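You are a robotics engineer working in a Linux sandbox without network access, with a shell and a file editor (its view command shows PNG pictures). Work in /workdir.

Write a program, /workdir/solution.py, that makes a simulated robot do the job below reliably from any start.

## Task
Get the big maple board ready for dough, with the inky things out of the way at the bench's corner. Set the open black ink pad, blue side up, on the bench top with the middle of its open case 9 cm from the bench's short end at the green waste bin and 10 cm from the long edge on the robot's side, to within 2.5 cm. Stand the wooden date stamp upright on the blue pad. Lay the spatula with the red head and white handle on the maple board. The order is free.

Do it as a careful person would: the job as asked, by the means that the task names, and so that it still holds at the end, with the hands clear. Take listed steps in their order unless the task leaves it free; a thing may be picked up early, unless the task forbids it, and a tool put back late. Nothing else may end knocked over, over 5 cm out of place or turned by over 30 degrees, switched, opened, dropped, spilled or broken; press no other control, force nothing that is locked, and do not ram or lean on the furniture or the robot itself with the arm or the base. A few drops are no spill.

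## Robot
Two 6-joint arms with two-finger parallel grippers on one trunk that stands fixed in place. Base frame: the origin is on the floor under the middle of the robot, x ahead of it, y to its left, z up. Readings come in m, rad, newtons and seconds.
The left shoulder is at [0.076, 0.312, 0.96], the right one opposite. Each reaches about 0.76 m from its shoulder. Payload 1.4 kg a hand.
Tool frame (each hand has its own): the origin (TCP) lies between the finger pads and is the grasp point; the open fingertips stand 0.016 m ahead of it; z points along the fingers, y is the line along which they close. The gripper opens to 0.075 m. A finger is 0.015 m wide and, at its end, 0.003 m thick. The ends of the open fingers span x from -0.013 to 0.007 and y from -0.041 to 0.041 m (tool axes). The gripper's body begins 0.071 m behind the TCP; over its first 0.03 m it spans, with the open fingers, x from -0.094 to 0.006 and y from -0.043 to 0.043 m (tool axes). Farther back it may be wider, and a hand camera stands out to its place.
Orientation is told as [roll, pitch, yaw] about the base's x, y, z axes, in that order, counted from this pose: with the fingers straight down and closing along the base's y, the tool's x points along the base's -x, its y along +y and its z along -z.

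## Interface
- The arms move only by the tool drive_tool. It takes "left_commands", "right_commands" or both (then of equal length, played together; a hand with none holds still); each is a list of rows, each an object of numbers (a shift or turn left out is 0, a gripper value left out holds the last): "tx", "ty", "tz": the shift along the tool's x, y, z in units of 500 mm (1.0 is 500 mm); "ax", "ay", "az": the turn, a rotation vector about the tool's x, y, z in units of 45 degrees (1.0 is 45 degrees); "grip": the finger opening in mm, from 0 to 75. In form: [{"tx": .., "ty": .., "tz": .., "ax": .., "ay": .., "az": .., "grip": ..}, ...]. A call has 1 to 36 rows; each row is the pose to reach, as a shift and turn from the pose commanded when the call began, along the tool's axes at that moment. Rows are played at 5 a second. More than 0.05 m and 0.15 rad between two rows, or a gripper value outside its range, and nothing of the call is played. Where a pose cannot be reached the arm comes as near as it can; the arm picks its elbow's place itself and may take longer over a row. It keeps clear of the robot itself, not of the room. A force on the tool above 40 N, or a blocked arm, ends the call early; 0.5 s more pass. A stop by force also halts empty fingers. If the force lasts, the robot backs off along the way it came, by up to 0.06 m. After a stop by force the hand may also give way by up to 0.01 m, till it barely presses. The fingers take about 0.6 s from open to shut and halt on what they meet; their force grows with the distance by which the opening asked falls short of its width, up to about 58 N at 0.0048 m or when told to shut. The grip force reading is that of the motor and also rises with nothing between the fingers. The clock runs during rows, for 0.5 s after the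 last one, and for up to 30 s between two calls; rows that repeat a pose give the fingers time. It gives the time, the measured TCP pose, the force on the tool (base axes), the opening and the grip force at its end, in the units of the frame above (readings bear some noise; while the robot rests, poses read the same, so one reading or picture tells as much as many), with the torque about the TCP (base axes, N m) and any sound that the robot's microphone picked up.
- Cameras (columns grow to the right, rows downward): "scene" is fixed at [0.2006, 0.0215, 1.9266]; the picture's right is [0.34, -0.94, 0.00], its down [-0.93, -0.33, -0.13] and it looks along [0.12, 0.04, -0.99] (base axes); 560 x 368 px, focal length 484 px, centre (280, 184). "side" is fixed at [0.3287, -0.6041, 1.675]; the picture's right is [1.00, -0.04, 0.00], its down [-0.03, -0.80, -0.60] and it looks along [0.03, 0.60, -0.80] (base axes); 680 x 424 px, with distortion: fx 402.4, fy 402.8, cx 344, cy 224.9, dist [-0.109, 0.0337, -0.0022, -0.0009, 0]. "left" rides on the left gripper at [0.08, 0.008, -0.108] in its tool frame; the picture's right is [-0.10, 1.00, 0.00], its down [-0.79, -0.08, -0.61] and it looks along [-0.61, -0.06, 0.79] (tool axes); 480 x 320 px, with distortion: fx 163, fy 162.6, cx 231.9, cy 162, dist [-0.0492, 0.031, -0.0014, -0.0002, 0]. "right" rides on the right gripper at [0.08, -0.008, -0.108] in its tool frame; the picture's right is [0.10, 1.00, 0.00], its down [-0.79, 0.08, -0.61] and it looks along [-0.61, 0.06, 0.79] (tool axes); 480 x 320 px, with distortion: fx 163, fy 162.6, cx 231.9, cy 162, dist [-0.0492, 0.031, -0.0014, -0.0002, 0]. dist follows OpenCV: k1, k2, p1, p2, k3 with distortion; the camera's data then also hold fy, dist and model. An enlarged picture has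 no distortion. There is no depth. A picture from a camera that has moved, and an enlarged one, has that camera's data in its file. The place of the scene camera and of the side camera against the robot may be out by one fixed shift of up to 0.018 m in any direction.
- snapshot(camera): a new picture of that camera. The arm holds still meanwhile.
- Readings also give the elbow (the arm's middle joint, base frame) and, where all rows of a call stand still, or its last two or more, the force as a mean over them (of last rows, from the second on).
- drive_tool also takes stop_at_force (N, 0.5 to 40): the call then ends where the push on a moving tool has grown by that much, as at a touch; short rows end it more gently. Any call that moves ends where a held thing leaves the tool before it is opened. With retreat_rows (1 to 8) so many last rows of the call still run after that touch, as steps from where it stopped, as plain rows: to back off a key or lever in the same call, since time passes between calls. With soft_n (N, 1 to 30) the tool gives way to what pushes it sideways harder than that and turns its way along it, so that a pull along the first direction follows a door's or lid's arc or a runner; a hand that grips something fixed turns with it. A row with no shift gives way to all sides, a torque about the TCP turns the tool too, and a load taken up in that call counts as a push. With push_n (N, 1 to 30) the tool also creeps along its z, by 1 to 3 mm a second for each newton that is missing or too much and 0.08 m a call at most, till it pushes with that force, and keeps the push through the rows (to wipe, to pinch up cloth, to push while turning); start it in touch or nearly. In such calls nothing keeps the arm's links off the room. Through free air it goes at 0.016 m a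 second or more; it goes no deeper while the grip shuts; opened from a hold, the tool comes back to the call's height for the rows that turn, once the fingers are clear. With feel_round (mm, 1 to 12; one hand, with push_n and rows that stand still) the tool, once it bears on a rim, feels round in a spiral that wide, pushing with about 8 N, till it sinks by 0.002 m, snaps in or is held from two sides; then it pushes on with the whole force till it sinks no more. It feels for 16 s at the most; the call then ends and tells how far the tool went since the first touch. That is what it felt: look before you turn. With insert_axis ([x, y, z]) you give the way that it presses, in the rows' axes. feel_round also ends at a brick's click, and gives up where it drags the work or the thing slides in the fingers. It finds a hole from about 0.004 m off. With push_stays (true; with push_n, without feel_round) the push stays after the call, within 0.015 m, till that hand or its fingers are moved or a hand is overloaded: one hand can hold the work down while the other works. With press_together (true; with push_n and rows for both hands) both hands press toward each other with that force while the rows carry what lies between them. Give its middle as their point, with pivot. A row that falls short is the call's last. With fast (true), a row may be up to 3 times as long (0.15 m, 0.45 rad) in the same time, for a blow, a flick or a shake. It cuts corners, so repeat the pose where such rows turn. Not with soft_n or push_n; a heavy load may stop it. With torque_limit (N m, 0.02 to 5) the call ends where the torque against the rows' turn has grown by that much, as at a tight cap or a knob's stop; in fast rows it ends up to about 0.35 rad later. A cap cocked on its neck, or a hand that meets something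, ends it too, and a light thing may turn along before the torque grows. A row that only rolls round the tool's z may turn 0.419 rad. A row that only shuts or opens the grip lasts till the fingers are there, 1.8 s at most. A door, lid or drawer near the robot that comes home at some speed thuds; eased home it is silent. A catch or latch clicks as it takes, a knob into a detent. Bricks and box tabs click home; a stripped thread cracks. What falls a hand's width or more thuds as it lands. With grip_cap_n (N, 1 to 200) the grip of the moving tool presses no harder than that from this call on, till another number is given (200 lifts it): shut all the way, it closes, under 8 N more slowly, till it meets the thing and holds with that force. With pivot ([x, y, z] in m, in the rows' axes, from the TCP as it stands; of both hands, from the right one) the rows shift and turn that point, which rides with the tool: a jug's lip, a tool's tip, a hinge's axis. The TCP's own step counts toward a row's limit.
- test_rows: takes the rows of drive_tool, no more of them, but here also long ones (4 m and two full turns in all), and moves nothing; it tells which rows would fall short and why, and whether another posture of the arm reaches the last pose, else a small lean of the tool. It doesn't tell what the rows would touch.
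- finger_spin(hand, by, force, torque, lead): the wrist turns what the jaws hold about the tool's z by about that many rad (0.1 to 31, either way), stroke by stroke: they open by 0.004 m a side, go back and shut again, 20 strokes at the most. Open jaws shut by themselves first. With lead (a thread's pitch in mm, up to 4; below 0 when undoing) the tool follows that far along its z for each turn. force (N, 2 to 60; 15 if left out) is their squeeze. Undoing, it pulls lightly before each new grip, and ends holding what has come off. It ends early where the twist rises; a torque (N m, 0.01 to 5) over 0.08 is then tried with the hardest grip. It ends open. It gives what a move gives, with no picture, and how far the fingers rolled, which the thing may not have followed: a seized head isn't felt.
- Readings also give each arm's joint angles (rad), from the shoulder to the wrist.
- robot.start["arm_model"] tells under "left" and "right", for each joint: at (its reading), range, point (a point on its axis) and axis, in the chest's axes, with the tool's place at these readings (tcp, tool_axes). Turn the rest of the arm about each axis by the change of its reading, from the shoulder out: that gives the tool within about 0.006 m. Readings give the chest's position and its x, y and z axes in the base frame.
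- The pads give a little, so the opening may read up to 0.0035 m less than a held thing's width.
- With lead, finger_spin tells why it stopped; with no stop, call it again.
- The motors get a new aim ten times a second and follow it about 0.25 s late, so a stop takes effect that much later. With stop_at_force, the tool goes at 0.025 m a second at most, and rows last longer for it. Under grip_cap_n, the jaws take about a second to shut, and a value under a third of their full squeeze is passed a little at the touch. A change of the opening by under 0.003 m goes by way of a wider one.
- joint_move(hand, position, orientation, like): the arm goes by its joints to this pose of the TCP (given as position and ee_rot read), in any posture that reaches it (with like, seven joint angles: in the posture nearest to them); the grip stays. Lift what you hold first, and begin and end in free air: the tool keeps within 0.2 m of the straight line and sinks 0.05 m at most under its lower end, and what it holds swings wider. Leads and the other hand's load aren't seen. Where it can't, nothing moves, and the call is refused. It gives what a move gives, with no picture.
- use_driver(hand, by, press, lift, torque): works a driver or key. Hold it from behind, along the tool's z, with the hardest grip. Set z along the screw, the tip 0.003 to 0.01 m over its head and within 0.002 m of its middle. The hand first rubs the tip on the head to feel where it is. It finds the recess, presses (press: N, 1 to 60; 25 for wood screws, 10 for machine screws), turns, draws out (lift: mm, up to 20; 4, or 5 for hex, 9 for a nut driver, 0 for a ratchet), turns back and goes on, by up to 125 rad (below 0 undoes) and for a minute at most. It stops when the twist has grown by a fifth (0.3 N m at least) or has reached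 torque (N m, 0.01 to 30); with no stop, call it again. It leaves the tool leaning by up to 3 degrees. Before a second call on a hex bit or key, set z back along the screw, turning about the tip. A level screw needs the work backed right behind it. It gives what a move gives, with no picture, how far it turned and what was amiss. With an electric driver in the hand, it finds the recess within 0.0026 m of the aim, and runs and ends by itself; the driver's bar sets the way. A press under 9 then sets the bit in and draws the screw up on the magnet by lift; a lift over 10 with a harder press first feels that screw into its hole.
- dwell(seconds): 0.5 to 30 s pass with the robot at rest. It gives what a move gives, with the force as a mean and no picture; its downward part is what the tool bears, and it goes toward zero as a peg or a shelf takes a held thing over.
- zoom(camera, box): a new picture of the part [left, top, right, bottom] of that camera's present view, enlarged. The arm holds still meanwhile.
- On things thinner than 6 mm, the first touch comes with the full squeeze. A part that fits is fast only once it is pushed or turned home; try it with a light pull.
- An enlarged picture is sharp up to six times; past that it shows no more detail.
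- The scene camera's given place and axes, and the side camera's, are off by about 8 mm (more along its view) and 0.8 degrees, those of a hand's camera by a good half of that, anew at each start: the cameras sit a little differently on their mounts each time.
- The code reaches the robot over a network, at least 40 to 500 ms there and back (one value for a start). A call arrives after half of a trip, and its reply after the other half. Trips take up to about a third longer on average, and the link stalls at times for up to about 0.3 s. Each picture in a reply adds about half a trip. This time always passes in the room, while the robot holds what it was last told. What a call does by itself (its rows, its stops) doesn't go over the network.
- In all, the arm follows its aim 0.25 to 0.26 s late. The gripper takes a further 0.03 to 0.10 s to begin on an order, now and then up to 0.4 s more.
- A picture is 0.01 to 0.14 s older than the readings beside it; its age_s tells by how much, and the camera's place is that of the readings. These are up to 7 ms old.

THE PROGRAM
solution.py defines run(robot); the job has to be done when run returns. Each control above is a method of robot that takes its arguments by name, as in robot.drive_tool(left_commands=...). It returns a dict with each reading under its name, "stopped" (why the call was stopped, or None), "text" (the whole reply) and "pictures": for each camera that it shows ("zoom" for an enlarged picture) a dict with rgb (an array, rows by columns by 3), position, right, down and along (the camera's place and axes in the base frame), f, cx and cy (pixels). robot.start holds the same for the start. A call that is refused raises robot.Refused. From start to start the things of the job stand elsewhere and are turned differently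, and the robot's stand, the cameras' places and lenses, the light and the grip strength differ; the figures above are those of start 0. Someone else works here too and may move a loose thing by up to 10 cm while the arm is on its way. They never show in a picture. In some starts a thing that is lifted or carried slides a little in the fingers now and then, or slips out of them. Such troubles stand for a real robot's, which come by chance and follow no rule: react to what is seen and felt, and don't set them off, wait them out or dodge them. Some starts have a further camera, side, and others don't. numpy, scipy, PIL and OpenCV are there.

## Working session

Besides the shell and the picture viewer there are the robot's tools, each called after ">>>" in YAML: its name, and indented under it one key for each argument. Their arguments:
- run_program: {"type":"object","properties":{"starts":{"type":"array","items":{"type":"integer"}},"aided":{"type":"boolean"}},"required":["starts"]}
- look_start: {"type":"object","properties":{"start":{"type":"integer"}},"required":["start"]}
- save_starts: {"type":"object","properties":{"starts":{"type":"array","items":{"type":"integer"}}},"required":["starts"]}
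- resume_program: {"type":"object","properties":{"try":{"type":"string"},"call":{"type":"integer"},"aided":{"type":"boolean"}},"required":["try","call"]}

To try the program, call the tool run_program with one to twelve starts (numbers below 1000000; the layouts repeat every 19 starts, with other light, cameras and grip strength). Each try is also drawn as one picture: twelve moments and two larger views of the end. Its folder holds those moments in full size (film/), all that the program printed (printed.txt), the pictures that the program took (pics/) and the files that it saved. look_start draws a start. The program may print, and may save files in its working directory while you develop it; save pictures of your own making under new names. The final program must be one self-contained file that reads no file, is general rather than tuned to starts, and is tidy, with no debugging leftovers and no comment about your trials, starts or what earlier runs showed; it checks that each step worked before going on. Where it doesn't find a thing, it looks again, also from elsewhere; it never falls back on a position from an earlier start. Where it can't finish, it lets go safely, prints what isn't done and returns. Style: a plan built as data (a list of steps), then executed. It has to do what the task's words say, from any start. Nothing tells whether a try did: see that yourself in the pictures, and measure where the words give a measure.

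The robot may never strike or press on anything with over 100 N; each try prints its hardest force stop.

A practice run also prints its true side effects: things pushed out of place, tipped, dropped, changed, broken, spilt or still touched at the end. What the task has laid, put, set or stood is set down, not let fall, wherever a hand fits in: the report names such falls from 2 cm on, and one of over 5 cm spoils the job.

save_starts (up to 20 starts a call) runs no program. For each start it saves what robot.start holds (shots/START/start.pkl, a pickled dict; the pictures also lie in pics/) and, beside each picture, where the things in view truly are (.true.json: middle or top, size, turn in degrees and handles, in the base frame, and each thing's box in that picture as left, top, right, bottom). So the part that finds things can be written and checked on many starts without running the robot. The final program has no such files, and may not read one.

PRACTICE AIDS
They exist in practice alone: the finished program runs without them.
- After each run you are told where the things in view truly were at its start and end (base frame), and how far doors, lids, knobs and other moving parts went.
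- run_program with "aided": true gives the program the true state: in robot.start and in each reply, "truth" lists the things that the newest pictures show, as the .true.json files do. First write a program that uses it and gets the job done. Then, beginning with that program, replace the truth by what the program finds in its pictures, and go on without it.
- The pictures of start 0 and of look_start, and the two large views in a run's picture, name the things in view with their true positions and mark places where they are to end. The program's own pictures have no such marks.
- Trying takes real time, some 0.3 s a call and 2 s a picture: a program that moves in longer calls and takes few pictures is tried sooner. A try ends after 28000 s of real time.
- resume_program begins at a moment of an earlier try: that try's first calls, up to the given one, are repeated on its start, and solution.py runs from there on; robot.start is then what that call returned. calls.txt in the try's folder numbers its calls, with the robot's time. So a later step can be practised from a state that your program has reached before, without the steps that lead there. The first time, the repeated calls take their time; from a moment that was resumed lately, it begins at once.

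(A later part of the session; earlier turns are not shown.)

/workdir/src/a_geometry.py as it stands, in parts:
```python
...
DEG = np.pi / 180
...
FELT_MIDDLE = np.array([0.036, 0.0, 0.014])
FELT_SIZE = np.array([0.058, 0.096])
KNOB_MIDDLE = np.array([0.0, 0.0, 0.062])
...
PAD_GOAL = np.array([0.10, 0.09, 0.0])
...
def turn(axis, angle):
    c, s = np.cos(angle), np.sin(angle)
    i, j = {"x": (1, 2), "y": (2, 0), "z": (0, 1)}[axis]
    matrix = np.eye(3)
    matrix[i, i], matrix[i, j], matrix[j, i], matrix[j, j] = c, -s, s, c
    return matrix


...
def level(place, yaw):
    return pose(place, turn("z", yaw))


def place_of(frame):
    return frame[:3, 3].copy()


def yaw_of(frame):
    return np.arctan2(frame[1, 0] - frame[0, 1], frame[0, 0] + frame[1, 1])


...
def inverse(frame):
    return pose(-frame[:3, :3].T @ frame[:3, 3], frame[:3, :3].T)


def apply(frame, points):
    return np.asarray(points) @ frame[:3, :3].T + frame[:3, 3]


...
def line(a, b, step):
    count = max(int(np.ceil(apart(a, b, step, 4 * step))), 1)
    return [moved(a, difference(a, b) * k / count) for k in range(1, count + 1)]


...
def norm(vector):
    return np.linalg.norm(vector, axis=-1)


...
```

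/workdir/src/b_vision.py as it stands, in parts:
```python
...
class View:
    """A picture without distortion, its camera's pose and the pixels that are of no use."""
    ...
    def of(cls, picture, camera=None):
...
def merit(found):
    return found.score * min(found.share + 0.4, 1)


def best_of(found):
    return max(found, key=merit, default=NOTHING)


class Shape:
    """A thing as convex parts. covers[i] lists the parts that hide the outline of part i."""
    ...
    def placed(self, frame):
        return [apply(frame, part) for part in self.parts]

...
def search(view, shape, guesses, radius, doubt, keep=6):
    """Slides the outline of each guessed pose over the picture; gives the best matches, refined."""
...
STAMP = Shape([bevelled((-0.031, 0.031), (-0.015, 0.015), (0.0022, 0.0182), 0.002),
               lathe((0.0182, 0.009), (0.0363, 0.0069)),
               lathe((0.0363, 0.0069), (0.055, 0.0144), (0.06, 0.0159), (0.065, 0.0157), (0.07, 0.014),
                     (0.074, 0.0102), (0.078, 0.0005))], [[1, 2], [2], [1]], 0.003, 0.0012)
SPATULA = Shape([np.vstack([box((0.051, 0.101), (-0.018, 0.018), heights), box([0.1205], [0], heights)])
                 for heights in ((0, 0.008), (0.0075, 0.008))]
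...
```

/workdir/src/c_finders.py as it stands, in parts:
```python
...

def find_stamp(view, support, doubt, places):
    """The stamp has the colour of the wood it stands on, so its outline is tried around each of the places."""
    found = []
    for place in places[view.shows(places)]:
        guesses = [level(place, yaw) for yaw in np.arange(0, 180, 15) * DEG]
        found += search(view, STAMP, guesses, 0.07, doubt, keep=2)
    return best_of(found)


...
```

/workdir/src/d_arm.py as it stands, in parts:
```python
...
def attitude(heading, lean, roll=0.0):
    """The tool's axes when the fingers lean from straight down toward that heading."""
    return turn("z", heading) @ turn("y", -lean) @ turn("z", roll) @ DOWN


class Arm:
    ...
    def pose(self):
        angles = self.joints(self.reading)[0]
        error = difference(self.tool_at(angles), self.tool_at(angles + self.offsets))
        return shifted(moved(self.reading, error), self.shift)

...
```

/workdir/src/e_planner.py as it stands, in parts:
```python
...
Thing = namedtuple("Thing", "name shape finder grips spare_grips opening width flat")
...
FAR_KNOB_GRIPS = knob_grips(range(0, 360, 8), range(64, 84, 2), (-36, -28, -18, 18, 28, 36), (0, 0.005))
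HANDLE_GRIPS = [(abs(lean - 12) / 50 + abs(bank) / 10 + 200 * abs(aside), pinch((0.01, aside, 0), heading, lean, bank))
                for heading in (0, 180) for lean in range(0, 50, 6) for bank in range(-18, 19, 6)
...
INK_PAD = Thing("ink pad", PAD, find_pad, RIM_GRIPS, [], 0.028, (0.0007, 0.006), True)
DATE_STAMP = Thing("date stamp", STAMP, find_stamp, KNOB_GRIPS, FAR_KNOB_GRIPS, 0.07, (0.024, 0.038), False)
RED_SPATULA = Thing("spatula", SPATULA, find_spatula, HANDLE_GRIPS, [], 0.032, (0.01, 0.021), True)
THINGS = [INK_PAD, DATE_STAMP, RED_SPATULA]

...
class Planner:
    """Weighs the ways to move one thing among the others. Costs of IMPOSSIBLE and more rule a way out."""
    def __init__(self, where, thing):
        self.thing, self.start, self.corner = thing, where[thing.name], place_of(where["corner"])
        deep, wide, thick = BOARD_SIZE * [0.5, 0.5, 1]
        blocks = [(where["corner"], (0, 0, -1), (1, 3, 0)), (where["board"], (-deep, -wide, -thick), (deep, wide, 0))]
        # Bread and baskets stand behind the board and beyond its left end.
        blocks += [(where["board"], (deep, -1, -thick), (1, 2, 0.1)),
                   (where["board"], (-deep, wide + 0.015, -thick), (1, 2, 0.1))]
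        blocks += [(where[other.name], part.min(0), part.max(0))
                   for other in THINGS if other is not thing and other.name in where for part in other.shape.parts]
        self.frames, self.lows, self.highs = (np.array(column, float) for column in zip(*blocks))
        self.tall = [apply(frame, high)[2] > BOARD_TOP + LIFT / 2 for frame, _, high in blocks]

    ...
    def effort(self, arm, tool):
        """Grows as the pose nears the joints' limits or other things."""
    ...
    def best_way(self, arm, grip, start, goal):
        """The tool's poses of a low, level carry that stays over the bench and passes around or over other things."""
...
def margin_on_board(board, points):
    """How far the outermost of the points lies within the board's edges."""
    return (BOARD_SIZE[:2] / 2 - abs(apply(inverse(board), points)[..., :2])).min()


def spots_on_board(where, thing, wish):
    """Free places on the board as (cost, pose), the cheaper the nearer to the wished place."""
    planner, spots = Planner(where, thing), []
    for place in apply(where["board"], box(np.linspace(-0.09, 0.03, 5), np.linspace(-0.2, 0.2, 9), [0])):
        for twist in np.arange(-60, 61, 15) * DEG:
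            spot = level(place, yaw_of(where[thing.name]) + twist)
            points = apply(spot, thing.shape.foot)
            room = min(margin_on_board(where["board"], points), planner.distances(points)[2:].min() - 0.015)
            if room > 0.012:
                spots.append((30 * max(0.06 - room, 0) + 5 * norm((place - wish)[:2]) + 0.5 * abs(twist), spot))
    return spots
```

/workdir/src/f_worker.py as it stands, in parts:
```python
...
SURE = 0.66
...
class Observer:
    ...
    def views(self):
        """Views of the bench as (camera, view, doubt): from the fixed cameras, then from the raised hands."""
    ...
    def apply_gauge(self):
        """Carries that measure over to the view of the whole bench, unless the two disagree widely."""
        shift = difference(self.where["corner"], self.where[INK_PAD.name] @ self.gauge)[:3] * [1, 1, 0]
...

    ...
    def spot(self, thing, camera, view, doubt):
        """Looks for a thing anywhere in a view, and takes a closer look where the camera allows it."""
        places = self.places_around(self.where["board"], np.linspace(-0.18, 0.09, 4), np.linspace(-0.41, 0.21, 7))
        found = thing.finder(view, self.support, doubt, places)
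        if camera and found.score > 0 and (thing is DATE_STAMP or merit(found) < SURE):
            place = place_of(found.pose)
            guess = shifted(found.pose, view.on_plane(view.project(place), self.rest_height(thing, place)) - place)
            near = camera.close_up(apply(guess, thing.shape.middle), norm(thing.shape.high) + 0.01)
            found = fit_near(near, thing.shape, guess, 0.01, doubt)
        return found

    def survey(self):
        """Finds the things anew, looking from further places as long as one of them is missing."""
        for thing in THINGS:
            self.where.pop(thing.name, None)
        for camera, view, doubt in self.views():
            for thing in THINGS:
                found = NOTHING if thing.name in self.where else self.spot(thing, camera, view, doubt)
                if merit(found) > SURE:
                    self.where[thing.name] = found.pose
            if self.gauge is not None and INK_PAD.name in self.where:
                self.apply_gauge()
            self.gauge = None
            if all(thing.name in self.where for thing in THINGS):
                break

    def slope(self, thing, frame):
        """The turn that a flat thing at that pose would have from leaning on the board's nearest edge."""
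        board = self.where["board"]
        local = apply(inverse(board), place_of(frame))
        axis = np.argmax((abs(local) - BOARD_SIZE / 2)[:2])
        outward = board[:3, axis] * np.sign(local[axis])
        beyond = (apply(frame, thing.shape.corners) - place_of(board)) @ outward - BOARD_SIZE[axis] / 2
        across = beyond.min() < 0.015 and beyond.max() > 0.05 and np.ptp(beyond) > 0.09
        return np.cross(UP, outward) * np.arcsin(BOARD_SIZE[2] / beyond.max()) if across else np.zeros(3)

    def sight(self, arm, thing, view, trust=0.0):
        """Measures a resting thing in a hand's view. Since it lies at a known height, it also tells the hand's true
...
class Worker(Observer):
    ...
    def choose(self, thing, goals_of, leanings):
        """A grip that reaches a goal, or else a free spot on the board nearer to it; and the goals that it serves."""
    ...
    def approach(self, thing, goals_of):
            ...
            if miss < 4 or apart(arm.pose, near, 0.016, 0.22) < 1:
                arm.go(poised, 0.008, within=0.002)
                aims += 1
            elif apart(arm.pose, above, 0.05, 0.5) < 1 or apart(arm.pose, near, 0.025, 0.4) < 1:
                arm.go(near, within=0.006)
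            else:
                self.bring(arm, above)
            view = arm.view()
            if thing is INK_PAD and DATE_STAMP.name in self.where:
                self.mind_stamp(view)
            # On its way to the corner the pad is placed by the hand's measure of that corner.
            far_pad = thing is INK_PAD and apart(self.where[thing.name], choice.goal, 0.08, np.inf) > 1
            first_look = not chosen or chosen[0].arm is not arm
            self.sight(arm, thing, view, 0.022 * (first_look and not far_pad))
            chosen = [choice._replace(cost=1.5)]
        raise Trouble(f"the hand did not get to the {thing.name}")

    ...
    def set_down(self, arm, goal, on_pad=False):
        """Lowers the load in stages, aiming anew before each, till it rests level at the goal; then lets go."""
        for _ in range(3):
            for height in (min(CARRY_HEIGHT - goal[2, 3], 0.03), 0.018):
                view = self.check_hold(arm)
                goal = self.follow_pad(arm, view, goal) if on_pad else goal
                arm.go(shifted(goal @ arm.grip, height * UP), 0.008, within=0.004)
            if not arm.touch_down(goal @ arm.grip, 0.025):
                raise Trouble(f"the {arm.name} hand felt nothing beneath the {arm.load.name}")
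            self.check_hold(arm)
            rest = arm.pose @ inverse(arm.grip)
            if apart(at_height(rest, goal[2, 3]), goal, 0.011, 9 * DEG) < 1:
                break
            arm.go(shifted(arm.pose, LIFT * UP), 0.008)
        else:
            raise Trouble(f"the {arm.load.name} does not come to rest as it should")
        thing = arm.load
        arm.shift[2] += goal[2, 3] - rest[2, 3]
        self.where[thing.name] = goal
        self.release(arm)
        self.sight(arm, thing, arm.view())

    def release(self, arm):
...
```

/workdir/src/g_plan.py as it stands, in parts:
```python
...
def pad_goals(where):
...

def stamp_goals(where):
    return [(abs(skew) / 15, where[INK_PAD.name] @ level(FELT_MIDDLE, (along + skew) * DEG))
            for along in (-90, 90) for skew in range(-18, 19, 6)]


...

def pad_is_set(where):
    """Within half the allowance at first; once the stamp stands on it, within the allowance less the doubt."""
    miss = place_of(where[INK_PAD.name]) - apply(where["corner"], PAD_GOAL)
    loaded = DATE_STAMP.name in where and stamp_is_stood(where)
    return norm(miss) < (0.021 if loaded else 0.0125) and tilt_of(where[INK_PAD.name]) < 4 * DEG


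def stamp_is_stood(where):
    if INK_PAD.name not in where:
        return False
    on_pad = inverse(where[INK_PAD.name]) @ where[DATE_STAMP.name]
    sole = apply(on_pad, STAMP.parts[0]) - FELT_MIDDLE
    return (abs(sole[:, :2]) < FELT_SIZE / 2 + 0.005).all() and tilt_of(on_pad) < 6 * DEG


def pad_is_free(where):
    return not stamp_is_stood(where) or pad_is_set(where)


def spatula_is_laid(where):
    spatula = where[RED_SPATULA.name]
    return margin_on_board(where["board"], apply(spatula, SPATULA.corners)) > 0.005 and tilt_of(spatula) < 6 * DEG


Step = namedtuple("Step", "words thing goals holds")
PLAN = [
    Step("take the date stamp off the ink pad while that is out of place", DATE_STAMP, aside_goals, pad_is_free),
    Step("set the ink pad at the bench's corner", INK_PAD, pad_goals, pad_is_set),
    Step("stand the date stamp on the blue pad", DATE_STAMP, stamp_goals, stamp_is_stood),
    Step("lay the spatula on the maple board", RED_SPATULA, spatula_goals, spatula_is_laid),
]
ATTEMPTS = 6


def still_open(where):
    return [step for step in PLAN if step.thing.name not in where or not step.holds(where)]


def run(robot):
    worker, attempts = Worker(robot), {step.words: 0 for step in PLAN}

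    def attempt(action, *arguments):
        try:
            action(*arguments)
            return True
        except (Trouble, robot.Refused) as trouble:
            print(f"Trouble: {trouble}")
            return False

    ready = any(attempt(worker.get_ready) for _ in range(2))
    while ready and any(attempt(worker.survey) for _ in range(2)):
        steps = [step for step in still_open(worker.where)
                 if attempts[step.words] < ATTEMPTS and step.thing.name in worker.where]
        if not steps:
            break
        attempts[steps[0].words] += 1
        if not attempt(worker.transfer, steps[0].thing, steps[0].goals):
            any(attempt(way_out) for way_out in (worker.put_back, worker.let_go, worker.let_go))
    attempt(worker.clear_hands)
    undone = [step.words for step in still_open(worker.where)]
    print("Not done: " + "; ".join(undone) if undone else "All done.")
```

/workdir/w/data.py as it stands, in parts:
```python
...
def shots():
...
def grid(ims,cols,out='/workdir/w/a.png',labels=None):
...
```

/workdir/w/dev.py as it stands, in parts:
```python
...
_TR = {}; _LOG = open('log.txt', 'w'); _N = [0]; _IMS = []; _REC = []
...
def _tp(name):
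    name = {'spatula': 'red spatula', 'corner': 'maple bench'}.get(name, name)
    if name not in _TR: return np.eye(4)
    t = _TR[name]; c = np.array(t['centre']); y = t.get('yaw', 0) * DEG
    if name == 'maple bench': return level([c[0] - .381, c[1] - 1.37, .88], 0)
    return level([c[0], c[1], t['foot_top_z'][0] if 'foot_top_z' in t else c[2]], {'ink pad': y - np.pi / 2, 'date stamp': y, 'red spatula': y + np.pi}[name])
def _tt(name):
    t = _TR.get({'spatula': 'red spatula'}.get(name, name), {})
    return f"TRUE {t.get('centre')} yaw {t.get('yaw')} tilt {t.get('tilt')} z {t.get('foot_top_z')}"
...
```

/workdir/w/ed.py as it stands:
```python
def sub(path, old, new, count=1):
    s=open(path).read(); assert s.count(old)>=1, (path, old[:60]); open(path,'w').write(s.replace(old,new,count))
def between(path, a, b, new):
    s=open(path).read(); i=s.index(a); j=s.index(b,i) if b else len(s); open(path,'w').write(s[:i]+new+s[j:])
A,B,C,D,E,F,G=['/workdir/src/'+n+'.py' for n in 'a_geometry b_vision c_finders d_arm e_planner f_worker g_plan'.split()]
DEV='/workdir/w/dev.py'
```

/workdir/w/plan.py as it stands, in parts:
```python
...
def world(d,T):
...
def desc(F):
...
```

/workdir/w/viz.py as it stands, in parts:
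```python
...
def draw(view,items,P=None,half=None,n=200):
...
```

>>> run_program:
  starts: [111,112,113,114,115,116,117,118]
  aided: true

```text
start 111: the program ran to its end; ended at 563 s after 282 calls; force stops 0; side effects: stamp tipped; stamp was dropped, not set down; date stamp was let fall 5 cm into its place; picture: runs/019_start111/film.png
truly, at the start (base frame, m): ink pad middle [0.467, 0.082, 0.918], turned 90.0 degrees; maple bench middle [0.719, 1.07, 0.44], turned 90.0 degrees; date stamp middle [0.636, -0.032, 0.949], turned -128.0 degrees; ink pad top [0.503, 0.082, 0.924], turned 90.0 degrees; red spatula middle [0.37, 0.097, 0.884], turned -90.0 degrees; maple board top [0.534, 0.179, 0.91], turned 90.0 degrees; maple board middle [0.554, 0.149, 0.895], turned 90.0 degrees; proofing basket middle [0.563, 0.55, 0.913], turned 80.0 degrees; proofing basket middle [0.563, 0.55, 0.932], turned 80.0 degrees; proofing basket middle [0.563, 0.55, 0.952], turned 80.0 degrees; proofing basket middle [0.563, 0.551, 0.971], turned 80.0 degrees
truly, at the end (base frame, m): ink pad middle [0.436, -0.209, 0.888], turned 90.0 degrees; maple bench middle [0.719, 1.07, 0.44], turned 90.0 degrees; date stamp middle [0.505, -0.109, 0.921], turned -90.0 degrees; ink pad top [0.472, -0.209, 0.894], turned 90.0 degrees; red spatula middle [0.4, 0.115, 0.895], turned -90.0 degrees; maple board top [0.534, 0.179, 0.91], turned 90.0 degrees
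Trouble: the right arm stopped: stopped in row 18 (right hand): the held thing left the tool; the commanded pose is now the measured one
Trouble: the ink pad is no longer in the hand
Trouble: test drop
Trouble: the date stamp is no longer in the hand
Trouble: test drop
Trouble: the spatula is no longer in the hand
Trouble: no hand can get at the spatula
Trouble: no hand can get at the spatula
Trouble: no hand can get at the spatula
Trouble: no hand can get at the spatula
Trouble: no hand can get at the spatula
Not done: take the date stamp off the ink pad while that is out of place; stand the date stamp on the blue pad; lay the spatula on the maple board

start 112: the program ran to its end; ended at 501 s after 266 calls; force stops 0; side effects: none; picture: runs/019_start112/film.png
truly, at the start (base frame, m): ink pad middle [0.487, 0.07, 0.918], turned 90.0 degrees; maple bench middle [0.719, 1.07, 0.44], turned 90.0 degrees; date stamp middle [0.614, -0.042, 0.949], turned -46.0 degrees; ink pad top [0.523, 0.07, 0.924], turned 90.0 degrees; red spatula middle [0.37, 0.097, 0.884], turned -90.0 degrees; maple board top [0.534, 0.179, 0.91], turned 90.0 degrees; maple board middle [0.554, 0.149, 0.895], turned 90.0 degrees; proofing basket middle [0.563, 0.55, 0.913], turned 80.0 degrees; proofing basket middle [0.563, 0.55, 0.932], turned 80.0 degrees; proofing basket middle [0.563, 0.55, 0.952], turned 80.0 degrees; proofing basket middle [0.563, 0.551, 0.971], turned 80.0 degrees
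truly, at the end (base frame, m): ink pad middle [0.433, -0.204, 0.888], turned 91.0 degrees; maple bench middle [0.719, 1.07, 0.44], turned 90.0 degrees; date stamp middle [0.467, -0.206, 0.933], turned -87.0 degrees; ink pad top [0.469, -0.203, 0.894], turned 91.0 degrees; red spatula middle [0.502, 0.155, 0.914], turned -92.0 degrees; maple board top [0.534, 0.179, 0.91], turned 90.0 degrees
Trouble: the right arm stopped: stopped in row 9 (right hand): the held thing left the tool; the commanded pose is now the measured one
Trouble: the ink pad is no longer in the hand
Trouble: the right arm stopped: stopped in row 15 (right hand): the held thing left the tool; the commanded pose is now the measured one
Trouble: the ink pad is no longer in the hand
Trouble: test drop
Trouble: the date stamp is no longer in the hand
Trouble: test drop
Trouble: the spatula is no longer in the hand
All done.

start 113: the program ran to its end; ended at 391 s after 258 calls; force stops 0; side effects: stamp tipped; picture: runs/019_start113/film.png
truly, at the start (base frame, m): ink pad middle [0.52, 0.016, 0.918], turned 90.0 degrees; maple bench middle [0.719, 1.07, 0.44], turned 90.0 degrees; date stamp middle [0.628, -0.016, 0.949], turned -91.0 degrees; ink pad top [0.556, 0.016, 0.924], turned 90.0 degrees; red spatula middle [0.37, 0.097, 0.884], turned -90.0 degrees; maple board top [0.534, 0.179, 0.91], turned 90.0 degrees; maple board middle [0.554, 0.149, 0.895], turned 90.0 degrees; proofing basket middle [0.563, 0.55, 0.913], turned 80.0 degrees; proofing basket middle [0.563, 0.55, 0.932], turned 80.0 degrees; proofing basket middle [0.563, 0.55, 0.952], turned 80.0 degrees; proofing basket middle [0.563, 0.551, 0.971], turned 80.0 degrees
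truly, at the end (base frame, m): ink pad middle [0.434, -0.206, 0.888], turned 90.0 degrees; maple bench middle [0.719, 1.07, 0.44], turned 90.0 degrees; date stamp middle [0.54, -0.052, 0.926], turned -91.0 degrees; ink pad top [0.47, -0.207, 0.894], turned 90.0 degrees; red spatula middle [0.497, 0.205, 0.914], turned -91.0 degrees; maple board top [0.534, 0.179, 0.91], turned 90.0 degrees
Trouble: test drop
Trouble: the ink pad is no longer in the hand
Trouble: test drop
Trouble: the date stamp is no longer in the hand
Trouble: test drop
Trouble: the spatula is no longer in the hand
Not done: take the date stamp off the ink pad while that is out of place; stand the date stamp on the blue pad

start 114: the program ran to its end; ended at 425 s after 266 calls; force stops 0; side effects: none; picture: runs/019_start114/film.png
truly, at the start (base frame, m): ink pad middle [0.534, -0.049, 0.918], turned 90.0 degrees; maple bench middle [0.669, 1.07, 0.44], turned 90.0 degrees; date stamp middle [0.502, 0.067, 0.949], turned 21.0 degrees; ink pad top [0.57, -0.049, 0.924], turned 90.0 degrees; red spatula middle [0.32, 0.097, 0.884], turned -90.0 degrees; maple board top [0.484, 0.179, 0.91], turned 90.0 degrees; proofing basket middle [0.513, 0.551, 0.971], turned 80.0 degrees; proofing basket middle [0.513, 0.55, 0.952], turned 80.0 degrees; proofing basket middle [0.513, 0.55, 0.932], turned 80.0 degrees; proofing basket middle [0.513, 0.55, 0.913], turned 80.0 degrees; measuring jug middle [0.4, 0.84, 0.952], turned 110.0 degrees; maple board middle [0.504, 0.149, 0.895], turned 90.0 degrees; small white loaf middle [0.692, -0.098, 0.924]
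truly, at the end (base frame, m): ink pad middle [0.386, -0.21, 0.888], turned 91.0 degrees; maple bench middle [0.669, 1.07, 0.44], turned 90.0 degrees; date stamp middle [0.42, -0.207, 0.933], turned 90.0 degrees; ink pad top [0.422, -0.209, 0.894], turned 91.0 degrees; red spatula middle [0.477, 0.2, 0.914], turned -97.0 degrees; maple board top [0.484, 0.179, 0.91], turned 90.0 degrees
Trouble: test drop
Trouble: the ink pad is no longer in the hand
Trouble: test drop
Trouble: the date stamp is no longer in the hand
Trouble: test drop
Trouble: the spatula is no longer in the hand
All done.

start 115: the program ran to its end; ended at 379 s after 269 calls; force stops 0; side effects: date stamp was let fall 5 cm into its place; picture: runs/019_start115/film.png
truly, at the start (base frame, m): ink pad middle [0.57, 0.006, 0.918], turned 90.0 degrees; maple bench middle [0.719, 1.12, 0.44], turned 90.0 degrees; date stamp middle [0.637, 0.117, 0.949], turned -30.0 degrees; ink pad top [0.606, 0.006, 0.924], turned 90.0 degrees; red spatula middle [0.37, 0.147, 0.884], turned -90.0 degrees; maple board top [0.534, 0.229, 0.91], turned 90.0 degrees; maple board middle [0.554, 0.199, 0.895], turned 90.0 degrees; proofing basket middle [0.563, 0.6, 0.913], turned 80.0 degrees; proofing basket middle [0.563, 0.6, 0.932], turned 80.0 degrees; proofing basket middle [0.563, 0.6, 0.952], turned 80.0 degrees; proofing basket middle [0.563, 0.601, 0.971], turned 80.0 degrees; small white loaf middle [0.742, -0.048, 0.924]
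truly, at the end (base frame, m): ink pad middle [0.437, -0.156, 0.888], turned 90.0 degrees; maple bench middle [0.719, 1.12, 0.44], turned 90.0 degrees; date stamp middle [0.467, -0.153, 0.933], turned -90.0 degrees; ink pad top [0.473, -0.156, 0.894], turned 90.0 degrees; red spatula middle [0.527, 0.256, 0.914], turned -80.0 degrees; maple board top [0.534, 0.229, 0.91], turned 90.0 degrees
Trouble: the left arm stopped: stopped in row 10 (left hand): the held thing left the tool; the commanded pose is now the measured one
Trouble: the ink pad is no longer in the hand
Trouble: test drop
Trouble: the date stamp is no longer in the hand
Trouble: test drop
Trouble: the spatula is no longer in the hand
All done.

start 116: the program ran to its end; ended at 427 s after 257 calls; force stops 0; side effects: none; picture: runs/019_start116/film.png
truly, at the start (base frame, m): ink pad middle [0.499, -0.021, 0.918], turned 90.0 degrees; maple bench middle [0.719, 1.02, 0.44], turned 90.0 degrees; date stamp middle [0.646, -0.037, 0.949], turned -69.0 degrees; ink pad top [0.535, -0.021, 0.924], turned 90.0 degrees; red spatula middle [0.37, 0.047, 0.884], turned -90.0 degrees; maple board top [0.534, 0.129, 0.91], turned 90.0 degrees; maple board middle [0.554, 0.099, 0.895], turned 90.0 degrees; proofing basket middle [0.563, 0.5, 0.913], turned 80.0 degrees; proofing basket middle [0.563, 0.5, 0.932], turned 80.0 degrees; proofing basket middle [0.563, 0.5, 0.952], turned 80.0 degrees; proofing basket middle [0.563, 0.501, 0.971], turned 80.0 degrees
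truly, at the end (base frame, m): ink pad middle [0.449, -0.255, 0.888], turned 90.0 degrees; maple bench middle [0.719, 1.02, 0.44], turned 90.0 degrees; date stamp middle [0.487, -0.256, 0.933], turned -90.0 degrees; ink pad top [0.485, -0.255, 0.894], turned 90.0 degrees; red spatula middle [0.401, 0.072, 0.895], turned -90.0 degrees; maple board top [0.534, 0.129, 0.91], turned 90.0 degrees
Trouble: test drop
Trouble: the ink pad is no longer in the hand
Trouble: the right hand does not see the ink pad
Trouble: test drop
Trouble: test drop
Trouble: the spatula is no longer in the hand
Trouble: no hand can get at the spatula
Trouble: no hand can get at the spatula
Trouble: no hand can get at the spatula
Trouble: no hand can get at the spatula
Trouble: no hand can get at the spatula
Not done: lay the spatula on the maple board

start 117: the program ran to its end; ended at 418 s after 270 calls; force stops 0; side effects: stamp tipped; stamp was dropped, not set down; date stamp was let fall 5 cm into its place; picture: runs/019_start117/film.png
truly, at the start (base frame, m): ink pad middle [0.457, 0.019, 0.918], turned 90.0 degrees; maple bench middle [0.669, 1.02, 0.44], turned 90.0 degrees; date stamp middle [0.596, -0.006, 0.949], turned 24.0 degrees; ink pad top [0.493, 0.019, 0.924], turned 90.0 degrees; red spatula middle [0.305, 0.161, 0.884], turned -91.0 degrees; maple board top [0.484, 0.129, 0.91], turned 90.0 degrees; proofing basket middle [0.513, 0.501, 0.971], turned 80.0 degrees; proofing basket middle [0.513, 0.5, 0.952], turned 80.0 degrees; proofing basket middle [0.513, 0.5, 0.932], turned 80.0 degrees; proofing basket middle [0.513, 0.5, 0.913], turned 80.0 degrees; measuring jug middle [0.4, 0.79, 0.952], turned 110.0 degrees; small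 white loaf middle [0.692, -0.148, 0.924]
truly, at the end (base frame, m): ink pad middle [0.395, -0.254, 0.888], turned 89.0 degrees; maple bench middle [0.669, 1.02, 0.44], turned 90.0 degrees; date stamp middle [0.465, -0.043, 0.926], turned 48.0 degrees; ink pad top [0.431, -0.254, 0.894], turned 89.0 degrees; red spatula middle [0.475, 0.152, 0.914], turned -86.0 degrees; maple board top [0.484, 0.129, 0.91], turned 90.0 degrees
Trouble: test drop
Trouble: the ink pad is no longer in the hand
Trouble: the right hand does not see the ink pad
Trouble: test drop
Trouble: the date stamp is no longer in the hand
Trouble: test drop
Trouble: the spatula is no longer in the hand
Not done: take the date stamp off the ink pad while that is out of place; stand the date stamp on the blue pad

start 118: the program ran to its end; ended at 479 s after 267 calls; force stops 0; side effects: none; picture: runs/019_start118/film.png
truly, at the start (base frame, m): ink pad middle [0.478, 0.052, 0.918], turned 90.0 degrees; maple bench middle [0.719, 1.07, 0.44], turned 90.0 degrees; date stamp middle [0.654, 0.041, 0.949], turned 142.0 degrees; ink pad top [0.514, 0.052, 0.924], turned 90.0 degrees; red spatula middle [0.37, 0.097, 0.884], turned -90.0 degrees; maple board top [0.534, 0.179, 0.91], turned 90.0 degrees; maple board middle [0.554, 0.149, 0.895], turned 90.0 degrees; proofing basket middle [0.563, 0.55, 0.913], turned 80.0 degrees; proofing basket middle [0.563, 0.55, 0.932], turned 80.0 degrees; proofing basket middle [0.563, 0.55, 0.952], turned 80.0 degrees; proofing basket middle [0.563, 0.551, 0.971], turned 80.0 degrees
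truly, at the end (base frame, m): ink pad middle [0.441, -0.209, 0.888], turned 91.0 degrees; maple bench middle [0.719, 1.07, 0.44], turned 90.0 degrees; date stamp middle [0.473, -0.202, 0.933], turned 90.0 degrees; ink pad top [0.477, -0.208, 0.894], turned 91.0 degrees; red spatula middle [0.499, 0.204, 0.914], turned -90.0 degrees; maple board top [0.534, 0.179, 0.91], turned 90.0 degrees
Trouble: test drop
Trouble: the ink pad is no longer in the hand
Trouble: test drop
Trouble: test drop
Trouble: the spatula is no longer in the hand
All done.
```

```bash
cd /workdir && for f in runs/019*/log.txt; do echo == $f; awk '/DROPPED/{print; w=$3} w && /spot/ && $3==w {print; w=""} /END|CRASH|STOPPED|SOUND/' $f | sed 's/0\.\([0-9]\)/.\1/g' | cut -c1-150; done
```

```text
== runs/019_start111/log.txt
[40] STOPPED stopped in row 18 (right hand): the held thing left the tool; the commanded pose is now the measured one
[124] DROPPED date stamp 17 21 -.070
[130] spot date stamp scene .41/1.00 err (-102 477 31 | .0 .0 179.4) TRUE [.505, -.109, .921] yaw -9.0 tilt 72 z [.879, .962]
[169] DROPPED spatula 4 17 -.014
[176] spot spatula scene .75/1.00 err (-22 -15 9 | .0 .0 -1.8) TRUE [.4, .115, .895] yaw -9.0 tilt 64 z [.871, .919]
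[282] END t 562.4 pad [-2.  1.  0.] yaw 0 stamp [ 33. 100. -15.] yaw 0 tilt 72 spatula [-154.  -34.  -39.]
== runs/019_start112/log.txt
[42] STOPPED stopped in row 9 (right hand): the held thing left the tool; the commanded pose is now the measured one
[68] STOPPED stopped in row 15 (right hand): the held thing left the tool; the commanded pose is now the measured one
[140] DROPPED date stamp 17 21 -.071
[147] spot date stamp scene .88/1.00 err (8 17 -2 | .0 -.0 -179.3) TRUE [.494, -.174, .935] yaw -82.0 tilt 0 z [.896, .974]
[212] DROPPED spatula 3 17 -.012
[219] spot spatula scene .88/1.00 err (1 23 0 | .0 .0 -1.5) TRUE [.36, .106, .884] yaw -92.0 tilt 180 z [.88, .888]
[266] END t None pad [-5.  6.  0.] yaw 1 stamp [-2. -3.  0.] yaw 2 tilt 0 spatula [-52.   6.   0.]
== runs/019_start113/log.txt
[49] DROPPED ink pad 22 32 .001
[55] spot ink pad scene .94/1.00 err (-13 -0 0 | -.0 -.0 .9) TRUE [.433, -.11, .918] yaw 91.0 tilt 0 z [.91, .926]
[130] DROPPED date stamp 5 24 .054
[136] spot date stamp scene .38/1.00 err (-192 228 -29 | .0 -.0 -174.8) TRUE [.54, -.052, .926] yaw -91.0 tilt 89 z [.909, .942]
[175] DROPPED spatula 3 17 -.010
[182] spot spatula scene .88/1.00 err (-17 1 0 | .0 -.0 1.8) TRUE [.384, .103, .884] yaw -91.0 tilt 180 z [.88, .888]
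[258] END t 391.3 pad [-4.  4.  0.] yaw 0 stamp [ 70. 154.  15.] yaw -1 tilt 89 spatula [-57.  56.   0.]
== runs/019_start114/log.txt
[43] DROPPED ink pad 9 21 -.006
[49] spot ink pad scene .87/1.00 err (22 -6 -0 | .0 -.0 -4.7) TRUE [.47, -.151, .906] yaw 9.0 tilt 20 z [.88, .932]
[133] DROPPED date stamp 21 42 .044
[139] spot date stamp scene .82/1.00 err (14 -5 -0 | -.0 .0 179.9) TRUE [.458, -.066, .949] yaw -32.0 tilt 0 z [.91, .988]
[212] DROPPED spatula 4 18 -.000
[219] spot spatula scene .82/1.00 err (15 -3 -0 | .0 -.0 -.0) TRUE [.326, .12, .884] yaw -97.0 tilt 180 z [.88, .888]
[266] END t None pad [-2.  0.  0.] yaw 1 stamp [-2.  2.  0.] yaw -1 tilt 0 spatula [-27.  51.   0.]
== runs/019_start115/log.txt
[42] STOPPED stopped in row 10 (left hand): the held thing left the tool; the commanded pose is now the measured one
[135] DROPPED date stamp 26 31 -.063
[141] spot date stamp scene .83/1.00 err (8 -18 -15 | .0 .0 179.0) TRUE [.498, -.124, .935] yaw -81.0 tilt 0 z [.896, .974]
[216] DROPPED spatula 5 17 -.009
[223] spot spatula scene .83/1.00 err (3 -7 0 | .0 -.0 .3) TRUE [.378, .179, .884] yaw -95.0 tilt 180 z [.88, .888]
[269] END t None pad [-1.  4.  0.] yaw 0 stamp [-6.  3.  0.] yaw 0 tilt 0 spatula [-27.  57.   0.]
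== runs/019_start116/log.txt
[47] DROPPED ink pad 16 24 -.022
[53] spot ink pad scene .74/1.00 err (-6 14 -0 | .0 -.0 -6.8) TRUE [.453, -.196, .907] yaw 9.0 tilt 21 z [.88, .934]
[147] DROPPED date stamp 11 25 .025
[175] spot date stamp scene .85/1.00 err (-13 16 -0 | .0 .0 -179.9) TRUE [.555, -.045, .949] yaw -7.0 tilt 0 z [.91, .988]
[240] DROPPED spatula 4 18 -.003
[247] spot spatula scene .75/1.00 err (-10 16 9 | .0 -.0 -.4) TRUE [.401, .072, .895] yaw -9.0 tilt 70 z [.871, .92]
[257] END t None pad [11.  5.  0.] yaw 0 stamp [ 2. -1.  0.] yaw 0 tilt 0 spatula [-153.  -27.  -39.]
== runs/019_start117/log.txt
[43] DROPPED ink pad 20 27 -.027
[49] spot ink pad scene .93/1.00 err (-23 -5 -0 | .0 .0 .1) TRUE [.401, -.204, .905] yaw 9.0 tilt 19 z [.88, .931]
[142] DROPPED date stamp 10 27 .081
[148] spot date stamp scene .41/1.00 err (-170 274 -29 | -.0 .0 27.7) TRUE [.465, -.043, .926] yaw 48.0 tilt 89 z [.909, .942]
[187] DROPPED spatula 4 17 -.014
[194] spot spatula scene .86/1.00 err (-20 -10 -0 | .0 .0 -1.2) TRUE [.344, .159, .884] yaw -86.0 tilt 0 z [.88, .888]
[270] END t 417.6 pad [7. 6. 0.] yaw -1 stamp [ 30. 212.  15.] yaw -41 tilt 89 spatula [-29.  53.   0.]
== runs/019_start118/log.txt
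[47] DROPPED ink pad 15 25 .001
[53] spot ink pad scene .94/1.00 err (-5 -9 -0 | .0 -.0 -1.1) TRUE [.449, -.106, .918] yaw 91.0 tilt 0 z [.91, .926]
[124] DROPPED date stamp 7 32 .108
[149] spot date stamp scene .90/1.00 err (-4 -8 0 | .0 .0 -.8) TRUE [.581, .001, .949] yaw 14.0 tilt 0 z [.91, .988]
[214] DROPPED spatula 6 17 .003
[221] spot spatula scene .86/1.00 err (-4 -4 0 | -.0 -.0 .2) TRUE [.413, .131, .914] yaw -91.0 tilt 0 z [.91, .918]
[267] END t None pad [3. 1. 0.] yaw 1 stamp [-4.  6.  0.] yaw -1 tilt 0 spatula [-55.  55.   0.]
```

```bash
cd /workdir && cat > w/t.py <<'E'
from plan import *
ims=[]
for R,c,P in (('019_start116',246,(.401,.072,.895)),('019_start111',175,(.505,-.109,.921)),('019_start113',135,(.54,-.052,.926))):
    R='/workdir/runs/'+R
    calls=[int(l.split()[0]) for l in open(R+'/calls.txt') if 'snapshot' in l or 'zoom' in l]
    pics=sorted(f for f in glob.glob(R+'/pics/*.json') if '/000_' not in f)
    for nm in ('scene','right'):
        f=[f for k,f in zip(calls,pics) if k>=c-1 and nm in f]
        if not f: continue
        f=f[0];p=json.load(open(f));p['rgb']=np.array(Image.open(f[:-4]+'png').convert('RGB'));ims.append(draw(View.of(p),[],P,.15,260))
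grid(ims,5)
for s,d,T in shots():
    if s not in (0,2,7,8,16): continue
    W=world(d,T);print(s,end=' ')
    for gap in (.018,.02,.022,.025,.03):
        W.where['spatula']=level([W.where['board'][0,3]-.144-gap,W.where['spatula'][1,3],.88],np.round(yaw_of(W.where['spatula'])/np.pi*2)*np.pi/2)
        try: c,g=W.choose(RED_SPATULA,spatula_goals,[]);print('%.1f'%c.cost,desc(W.where['spatula']@c.grip),end='; ')
        except Trouble: print('--',end='; ')
    print()
E
python3 w/t.py; grep -B12 "TROUBLE in check_hold the spatula" runs/01[2-8]*/log.txt | grep "STOPPED\|TROUBLE in ch" | cut -c1-140
```

```text
0 8.8 h-90 l19 r6; 7.6 h-90 l19 r6; 6.7 h-90 l19 r6; 5.9 h-90 l24 r0; 4.6 h-90 l18 r0; 
2 9.2 h-90 l25 r6; 8.0 h-90 l25 r6; 7.0 h-90 l25 r6; 6.1 h-90 l24 r0; 4.8 h-90 l24 r0; 
7 11.6 h90 l38 r-12; 10.3 h-90 l17 r12; 9.2 h-90 l22 r12; 8.4 h-90 l22 r12; 7.6 h-90 l22 r12; 
8 8.7 h-90 l19 r6; 7.5 h-90 l19 r6; 6.6 h-90 l19 r6; 6.0 h-90 l19 r6; 5.0 h-90 l30 r0; 
16 --; --; --; --; 11.8 h-90 l22 r12; 
runs/015_start10/log.txt-[108] STOPPED stopped in row 8 (left hand): the held thing left the tool; the commanded pose is now the measured on
runs/015_start10/log.txt:[108] TROUBLE in check_hold the spatula is no longer in the hand
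runs/015_start11/log.txt-[276] STOPPED stopped in row 11 (left hand): the held thing left the tool; the commanded pose is now the measured o
runs/015_start11/log.txt:[276] TROUBLE in check_hold the spatula is no longer in the hand
runs/015_start8/log.txt-[136] STOPPED stopped in row 10 (left hand): the held thing left the tool; the commanded pose is now the measured on
runs/015_start8/log.txt:[136] TROUBLE in check_hold the spatula is no longer in the hand
```

View /workdir/w/a.png

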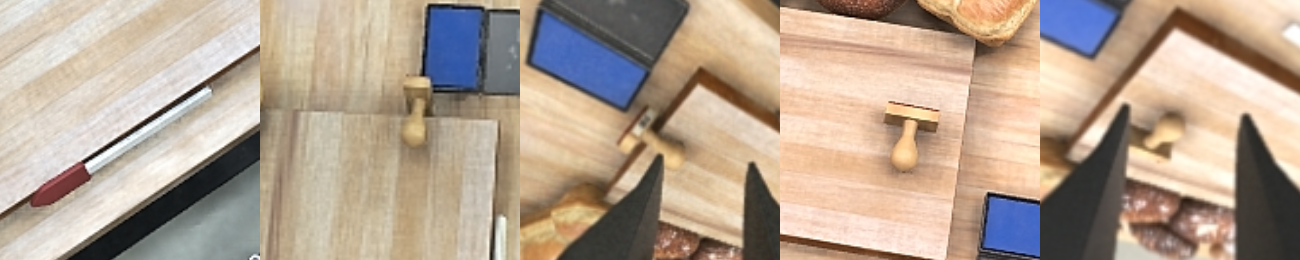

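```bash
cd /workdir && python3 - <<'E'
import sys;sys.path.insert(0,'w')
from ed import *
sub(B,'''SPATULA = Shape(''','''TOPPLE = pose(axes=turn("x", -89 * DEG)) @ pose((0, -0.015, 0))
LYING_STAMP = Shape(STAMP.placed(TOPPLE), STAMP.covers, STAMP.spacing, STAMP.grain)
SPATULA = Shape(''')
sub(C,'''def find_stamp(view, support, doubt, places):''','''def find_stamp(view, support, doubt, places, shape=STAMP, turns=180):''')
sub(C,'''np.arange(0, 180, 15) * DEG]
        found += search(view, STAMP, guesses, 0.07, doubt, keep=2)
    return best_of(found)
''','''np.arange(0, turns, 15) * DEG]
        found += search(view, shape, [guess @ pose(shape.middle * [-1, -1, 0]) for guess in guesses], 0.07, doubt, 2)
    return best_of(found)


def find_lying_stamp(view, support, doubt, places):
    return find_stamp(view, support, doubt, places, LYING_STAMP, 360)
''')
sub(E,'''HANDLE_GRIPS =''','''LYING_GRIPS = [(abs(skew) / 30, pose(apply(TOPPLE, KNOB_MIDDLE), attitude((heading + skew) * DEG, lean * DEG))
                @ pose((0, 0, -0.004)))
               for heading in (-90, 90) for skew in range(-30, 31, 15) for lean in range(-60, 51, 5)]
HANDLE_GRIPS =''')
sub(E,'''THINGS = [INK_PAD, DATE_STAMP, RED_SPATULA]''','''FALLEN_STAMP = Thing("fallen stamp", LYING_STAMP, find_lying_stamp, LYING_GRIPS, [], 0.056, (0.022, 0.04), False)
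THINGS = [INK_PAD, DATE_STAMP, FALLEN_STAMP, RED_SPATULA]


def seen(where, *things):
    return all(thing.name in where for thing in things)''')
sub(E,'other is not thing and other.name in where','other is not thing and seen(where, other)')
sub(F,'(thing is DATE_STAMP or merit(found) < SURE)','(not thing.flat or merit(found) < SURE)')
between(F,'    def survey(self)','    def slope','''    def missing(self, thing):
        states = [thing] if thing.flat else [DATE_STAMP, FALLEN_STAMP]
        return not any(seen(self.where, state) for state in states)

    def survey(self):
        """Finds the things anew, looking from further places as long as one of them is missing."""
        for thing in THINGS:
            self.where.pop(thing.name, None)
        for camera, view, doubt in self.views():
            for thing in filter(self.missing, THINGS):
                found = self.spot(thing, camera, view, doubt)
                if merit(found) > SURE:
                    self.where[thing.name] = found.pose
            if self.gauge is not None and seen(self.where, INK_PAD):
                self.apply_gauge()
            self.gauge = None
            if not any(map(self.missing, THINGS)):
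                break

''')
sub(F,'if thing is INK_PAD and DATE_STAMP.name in self.where:','if thing is INK_PAD and seen(self.where, DATE_STAMP):')
sub(F,'''        thing = arm.load
        arm.shift[2] += goal[2, 3] - rest[2, 3]
        self.where[thing.name] = goal
        self.release(arm)
        self.sight(arm, thing, arm.view())
''','''        self.where[arm.load.name] = goal
        self.release(arm)
''')
sub(F,'norm(thing.shape.high) + 0.01','norm(thing.shape.high - thing.shape.middle) + 0.035')
sub(G,'''def stamp_goals''','''def upright_goals(where):
    spots = spots_on_board(where, FALLEN_STAMP, place_of(where[FALLEN_STAMP.name]))
    return [(cost, spot @ inverse(TOPPLE)) for cost, spot in spots]


def stamp_goals''')
between(G,'def pad_is_set','ATTEMPTS','''def pad_is_set(where):
    """Within half the allowance at first; once the stamp stands on it, within the allowance less the doubt."""
    if not seen(where, INK_PAD):
        return False
    miss = place_of(where[INK_PAD.name]) - apply(where["corner"], PAD_GOAL)
    return norm(miss) < (0.021 if stamp_is_stood(where) else 0.0125)


def stamp_is_stood(where):
    if not seen(where, INK_PAD, DATE_STAMP):
        return False
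    sole = apply(inverse(where[INK_PAD.name]) @ where[DATE_STAMP.name], STAMP.parts[0]) - FELT_MIDDLE
    return (abs(sole[:, :2]) < FELT_SIZE / 2 + 0.005).all()


def stamp_is_up(where):
    return not seen(where, FALLEN_STAMP)


def pad_is_free(where):
    return not stamp_is_stood(where) or pad_is_set(where)


def spatula_is_laid(where):
    if not seen(where, RED_SPATULA):
        return False
    return margin_on_board(where["board"], apply(where[RED_SPATULA.name], SPATULA.corners)) > 0.005


# After each look at the bench, the first step that does not yet hold is taken. The first two only mend mishaps.
Step = namedtuple("Step", "words thing goals holds")
PLAN = [
    Step("stand the fallen date stamp up again", FALLEN_STAMP, upright_goals, stamp_is_up),
    Step("take the date stamp off the ink pad while that is out of place", DATE_STAMP, aside_goals, pad_is_free),
    Step("set the ink pad at the bench's corner", INK_PAD, pad_goals, pad_is_set),
    Step("stand the date stamp on the blue pad", DATE_STAMP, stamp_goals, stamp_is_stood),
    Step("lay the spatula on the maple board", RED_SPATULA, spatula_goals, spatula_is_laid),
]
''')
sub(G,'if step.thing.name not in where or not step.holds(where)]','if not step.holds(where)]')
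sub(G,'step.thing.name in worker.where','seen(worker.where, step.thing)')
sub(DEV,"""    if name not in _TR: return np.eye(4)""","""    if name not in _TR: return np.eye(4)""")
sub(DEV,"t = _TR.get({'spatula': 'red spatula'}","t = _TR.get({'spatula': 'red spatula', 'fallen stamp': 'date stamp'}")
E
python3 - <<'E'
import numpy as np
for h,l in (((.031,.0159,.078),(-.031,-.0159,.0022)),((.072,.055,.016),(-.072,-.055,0)),((.1205,.018,.008),(-.1205,-.018,0))): print(np.linalg.norm(h)+.01,np.linalg.norm((np.array(h)-l)/2)+.035)
E
cat > w/t.py <<'E'
from plan import *
for s,d,T in shots():
    if s not in (0,16,7): continue
    W=world(d,T);W.where['ink pad']=pad_goals(W.where)[2][1];del W.where['date stamp']
    for p in ((-.1,-.2),(0,-.2),(.08,-.15),(-.05,-.05),(.05,0)):
        print(s,p,end=' ')
        for yaw in range(0,360,45):
            W.where['fallen stamp']=level(apply(W.where['board'],[*p,0]),(yaw-90)*DEG)@pose((0,-.04,0))
            try: c,g=W.choose(FALLEN_STAMP,upright_goals,[]);print('%s%s%.1f'%('R' if g is not upright_goals else '',c.arm.name[0],c.cost),end=' ')
            except Trouble: print('--',end=' ')
        print(flush=True)
E
time python3 w/t.py
```

```text
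0.0954272204862127 0.08648028748948475
0.10200543462209175 0.12595603333479313
0.13209934479758684 0.15690262507427805
0 (-0.1, -0.2) r6.5 l2.0 l1.5 r1.2 r2.3 l2.1 r1.5 r1.9 
0 (0, -0.2) Rr1.2 Rr1.2 l1.9 r1.5 r2.6 l4.0 r1.4 Rl1.7 
0 (0.08, -0.15) Rr3.5 Rr4.0 l3.6 l2.8 l2.8 l5.3 r2.8 Rl4.2 
0 (-0.05, -0.05) Rl1.2 l2.1 l1.1 l2.1 l2.0 l0.9 r1.9 r4.3 
0 (0.05, 0) Rl1.2 Rl1.7 l1.6 l2.2 l2.7 l1.4 Rl2.1 Rl1.4 
7 (-0.1, -0.2) Rr1.3 Rr1.7 Rr2.1 r1.5 Rr1.2 Rr1.5 r2.0 Rr1.9 
7 (0, -0.2) Rr3.3 Rr4.0 -- r3.3 Rr1.3 Rr1.7 -- Rr4.8 
7 (0.08, -0.15) -- -- -- -- -- -- -- -- 
7 (-0.05, -0.05) Rr3.8 Rr4.2 l3.8 l4.0 Rr1.2 Rr1.6 r3.8 Rl5.1 
7 (0.05, 0) -- -- -- -- -- -- -- -- 
16 (-0.1, -0.2) Rl1.3 l2.9 l1.5 r1.6 r3.1 l2.1 r1.5 r2.1 
16 (0, -0.2) Rr1.4 Rr1.2 l2.6 r2.1 r3.8 Rr1.5 r1.9 Rr2.7 
16 (0.08, -0.15) -- -- -- l4.0 r5.0 Rr3.0 -- -- 
16 (-0.05, -0.05) Rl1.3 Rl1.8 l1.1 l2.1 l3.0 l0.9 r2.3 Rl1.4 
16 (0.05, 0) Rl1.4 Rl2.4 l2.3 l2.2 l4.2 l2.0 Rl2.9 Rl1.7 
real	0m45.884s
user	0m45.413s
sys	0m0.112s
```

```bash
cd /workdir && python3 - <<'E'
import sys;sys.path.insert(0,'w')
from ed import *
sub(E,'''                spots.append((30 * max(0.06 - room, 0) + 5 * norm((place - wish)[:2]) + 0.5 * abs(twist), spot))
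''','''                # A fallen stamp is stood up most easily when its knob points sideways and a little to the robot.
                askew = 3 * abs(spot[0, 1] + 0.4) if thing is FALLEN_STAMP else 0.5 * abs(twist)
                spots.append((30 * max(0.06 - room, 0) + 5 * norm((place - wish)[:2]) + askew, spot))
''')
E
cat > w/t.py <<'E'
from plan import *
for s,d,T in shots():
    if s not in (0,16,7): continue
    W=world(d,T);W.where['ink pad']=pad_goals(W.where)[2][1];del W.where['date stamp']
    for p in ((-.1,-.2),(0,-.2),(-.05,-.05),(.05,0),(-.05,-.32)):
        print(s,p,end=' ')
        for yaw in range(0,360,45):
            W.where['fallen stamp']=level(apply(W.where['board'],[*p,-.03*(p[1]<-.3)]),(yaw-90)*DEG)@pose((0,-.04,0))
            try:
                for k in range(4):
                    c,g=W.choose(FALLEN_STAMP,upright_goals,[]);print('%s%.0f'%(c.arm.name[0],c.cost),end='')
                    S=W.where['fallen stamp'];way=Planner(W.where,FALLEN_STAMP).best_way(c.arm,c.grip,S,c.goal)
                    e=max(Planner(W.where,FALLEN_STAMP).effort(c.arm,f) for a,b in zip(way,way[1:]) for f in line(a,b,.02))
                    if e>10: print('!',end='')
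                    if g is upright_goals: break
                    W.where['fallen stamp']=c.goal
                print(end=' ')
            except Trouble: print('--',end=' ')
        print(flush=True)
E
time python3 w/t.py
```

```text
0 (-0.1, -0.2) r9 l4 l4 r2 r2 l2 r5 r5 
0 (0, -0.2) r4l4 r2l4 l4 r2 r2 l4 r5 l2r5 
0 (-0.05, -0.05) l4r5 l4 l4 l3 l2 l1 l4 r8 
0 (0.05, 0) l4r5 l3l3 l3 l3 l3 l2 l3r5 l2r5 
0 (-0.05, -0.32) r10 r9 r9 -- -- -- -- -- 
7 (-0.1, -0.2) r5r4r4r4 r4r4r4r4 r4r4r4r4 r3 r2r5 r2r5 r5 r5r5 
7 (0, -0.2) r7r4r4r4 r5l8 -- r4 r2r5 r2r6! -- r7r5 
7 (-0.05, -0.05) r7r5r5 r6l8 l7 l5 r2r5 r2r5 r7 l8r7 
7 (0.05, 0) -- -- -- -- -- -- -- -- 
7 (-0.05, -0.32) r6r4r4r4 r5l8 r6r4r4r4 -- -- -- -- -- 
16 (-0.1, -0.2) r4l6 l6 l4 r2 r3 l2 r5 r6 
16 (0, -0.2) r4l6 r2l4 l5 r2 r4 r2r5! r5 l4r5! 
16 (-0.05, -0.05) l4r6 r3l4 l4 l3 l3 l2 r6 l3l5 
16 (0.05, 0) l4r9! l4l3 l4 l4 l4 l2 l3r5! l3r5! 
16 (-0.05, -0.32) r5l6 r3l4 r4l4 -- -- -- -- -- 
real	1m27.635s
user	1m27.207s
sys	0m0.141s
```

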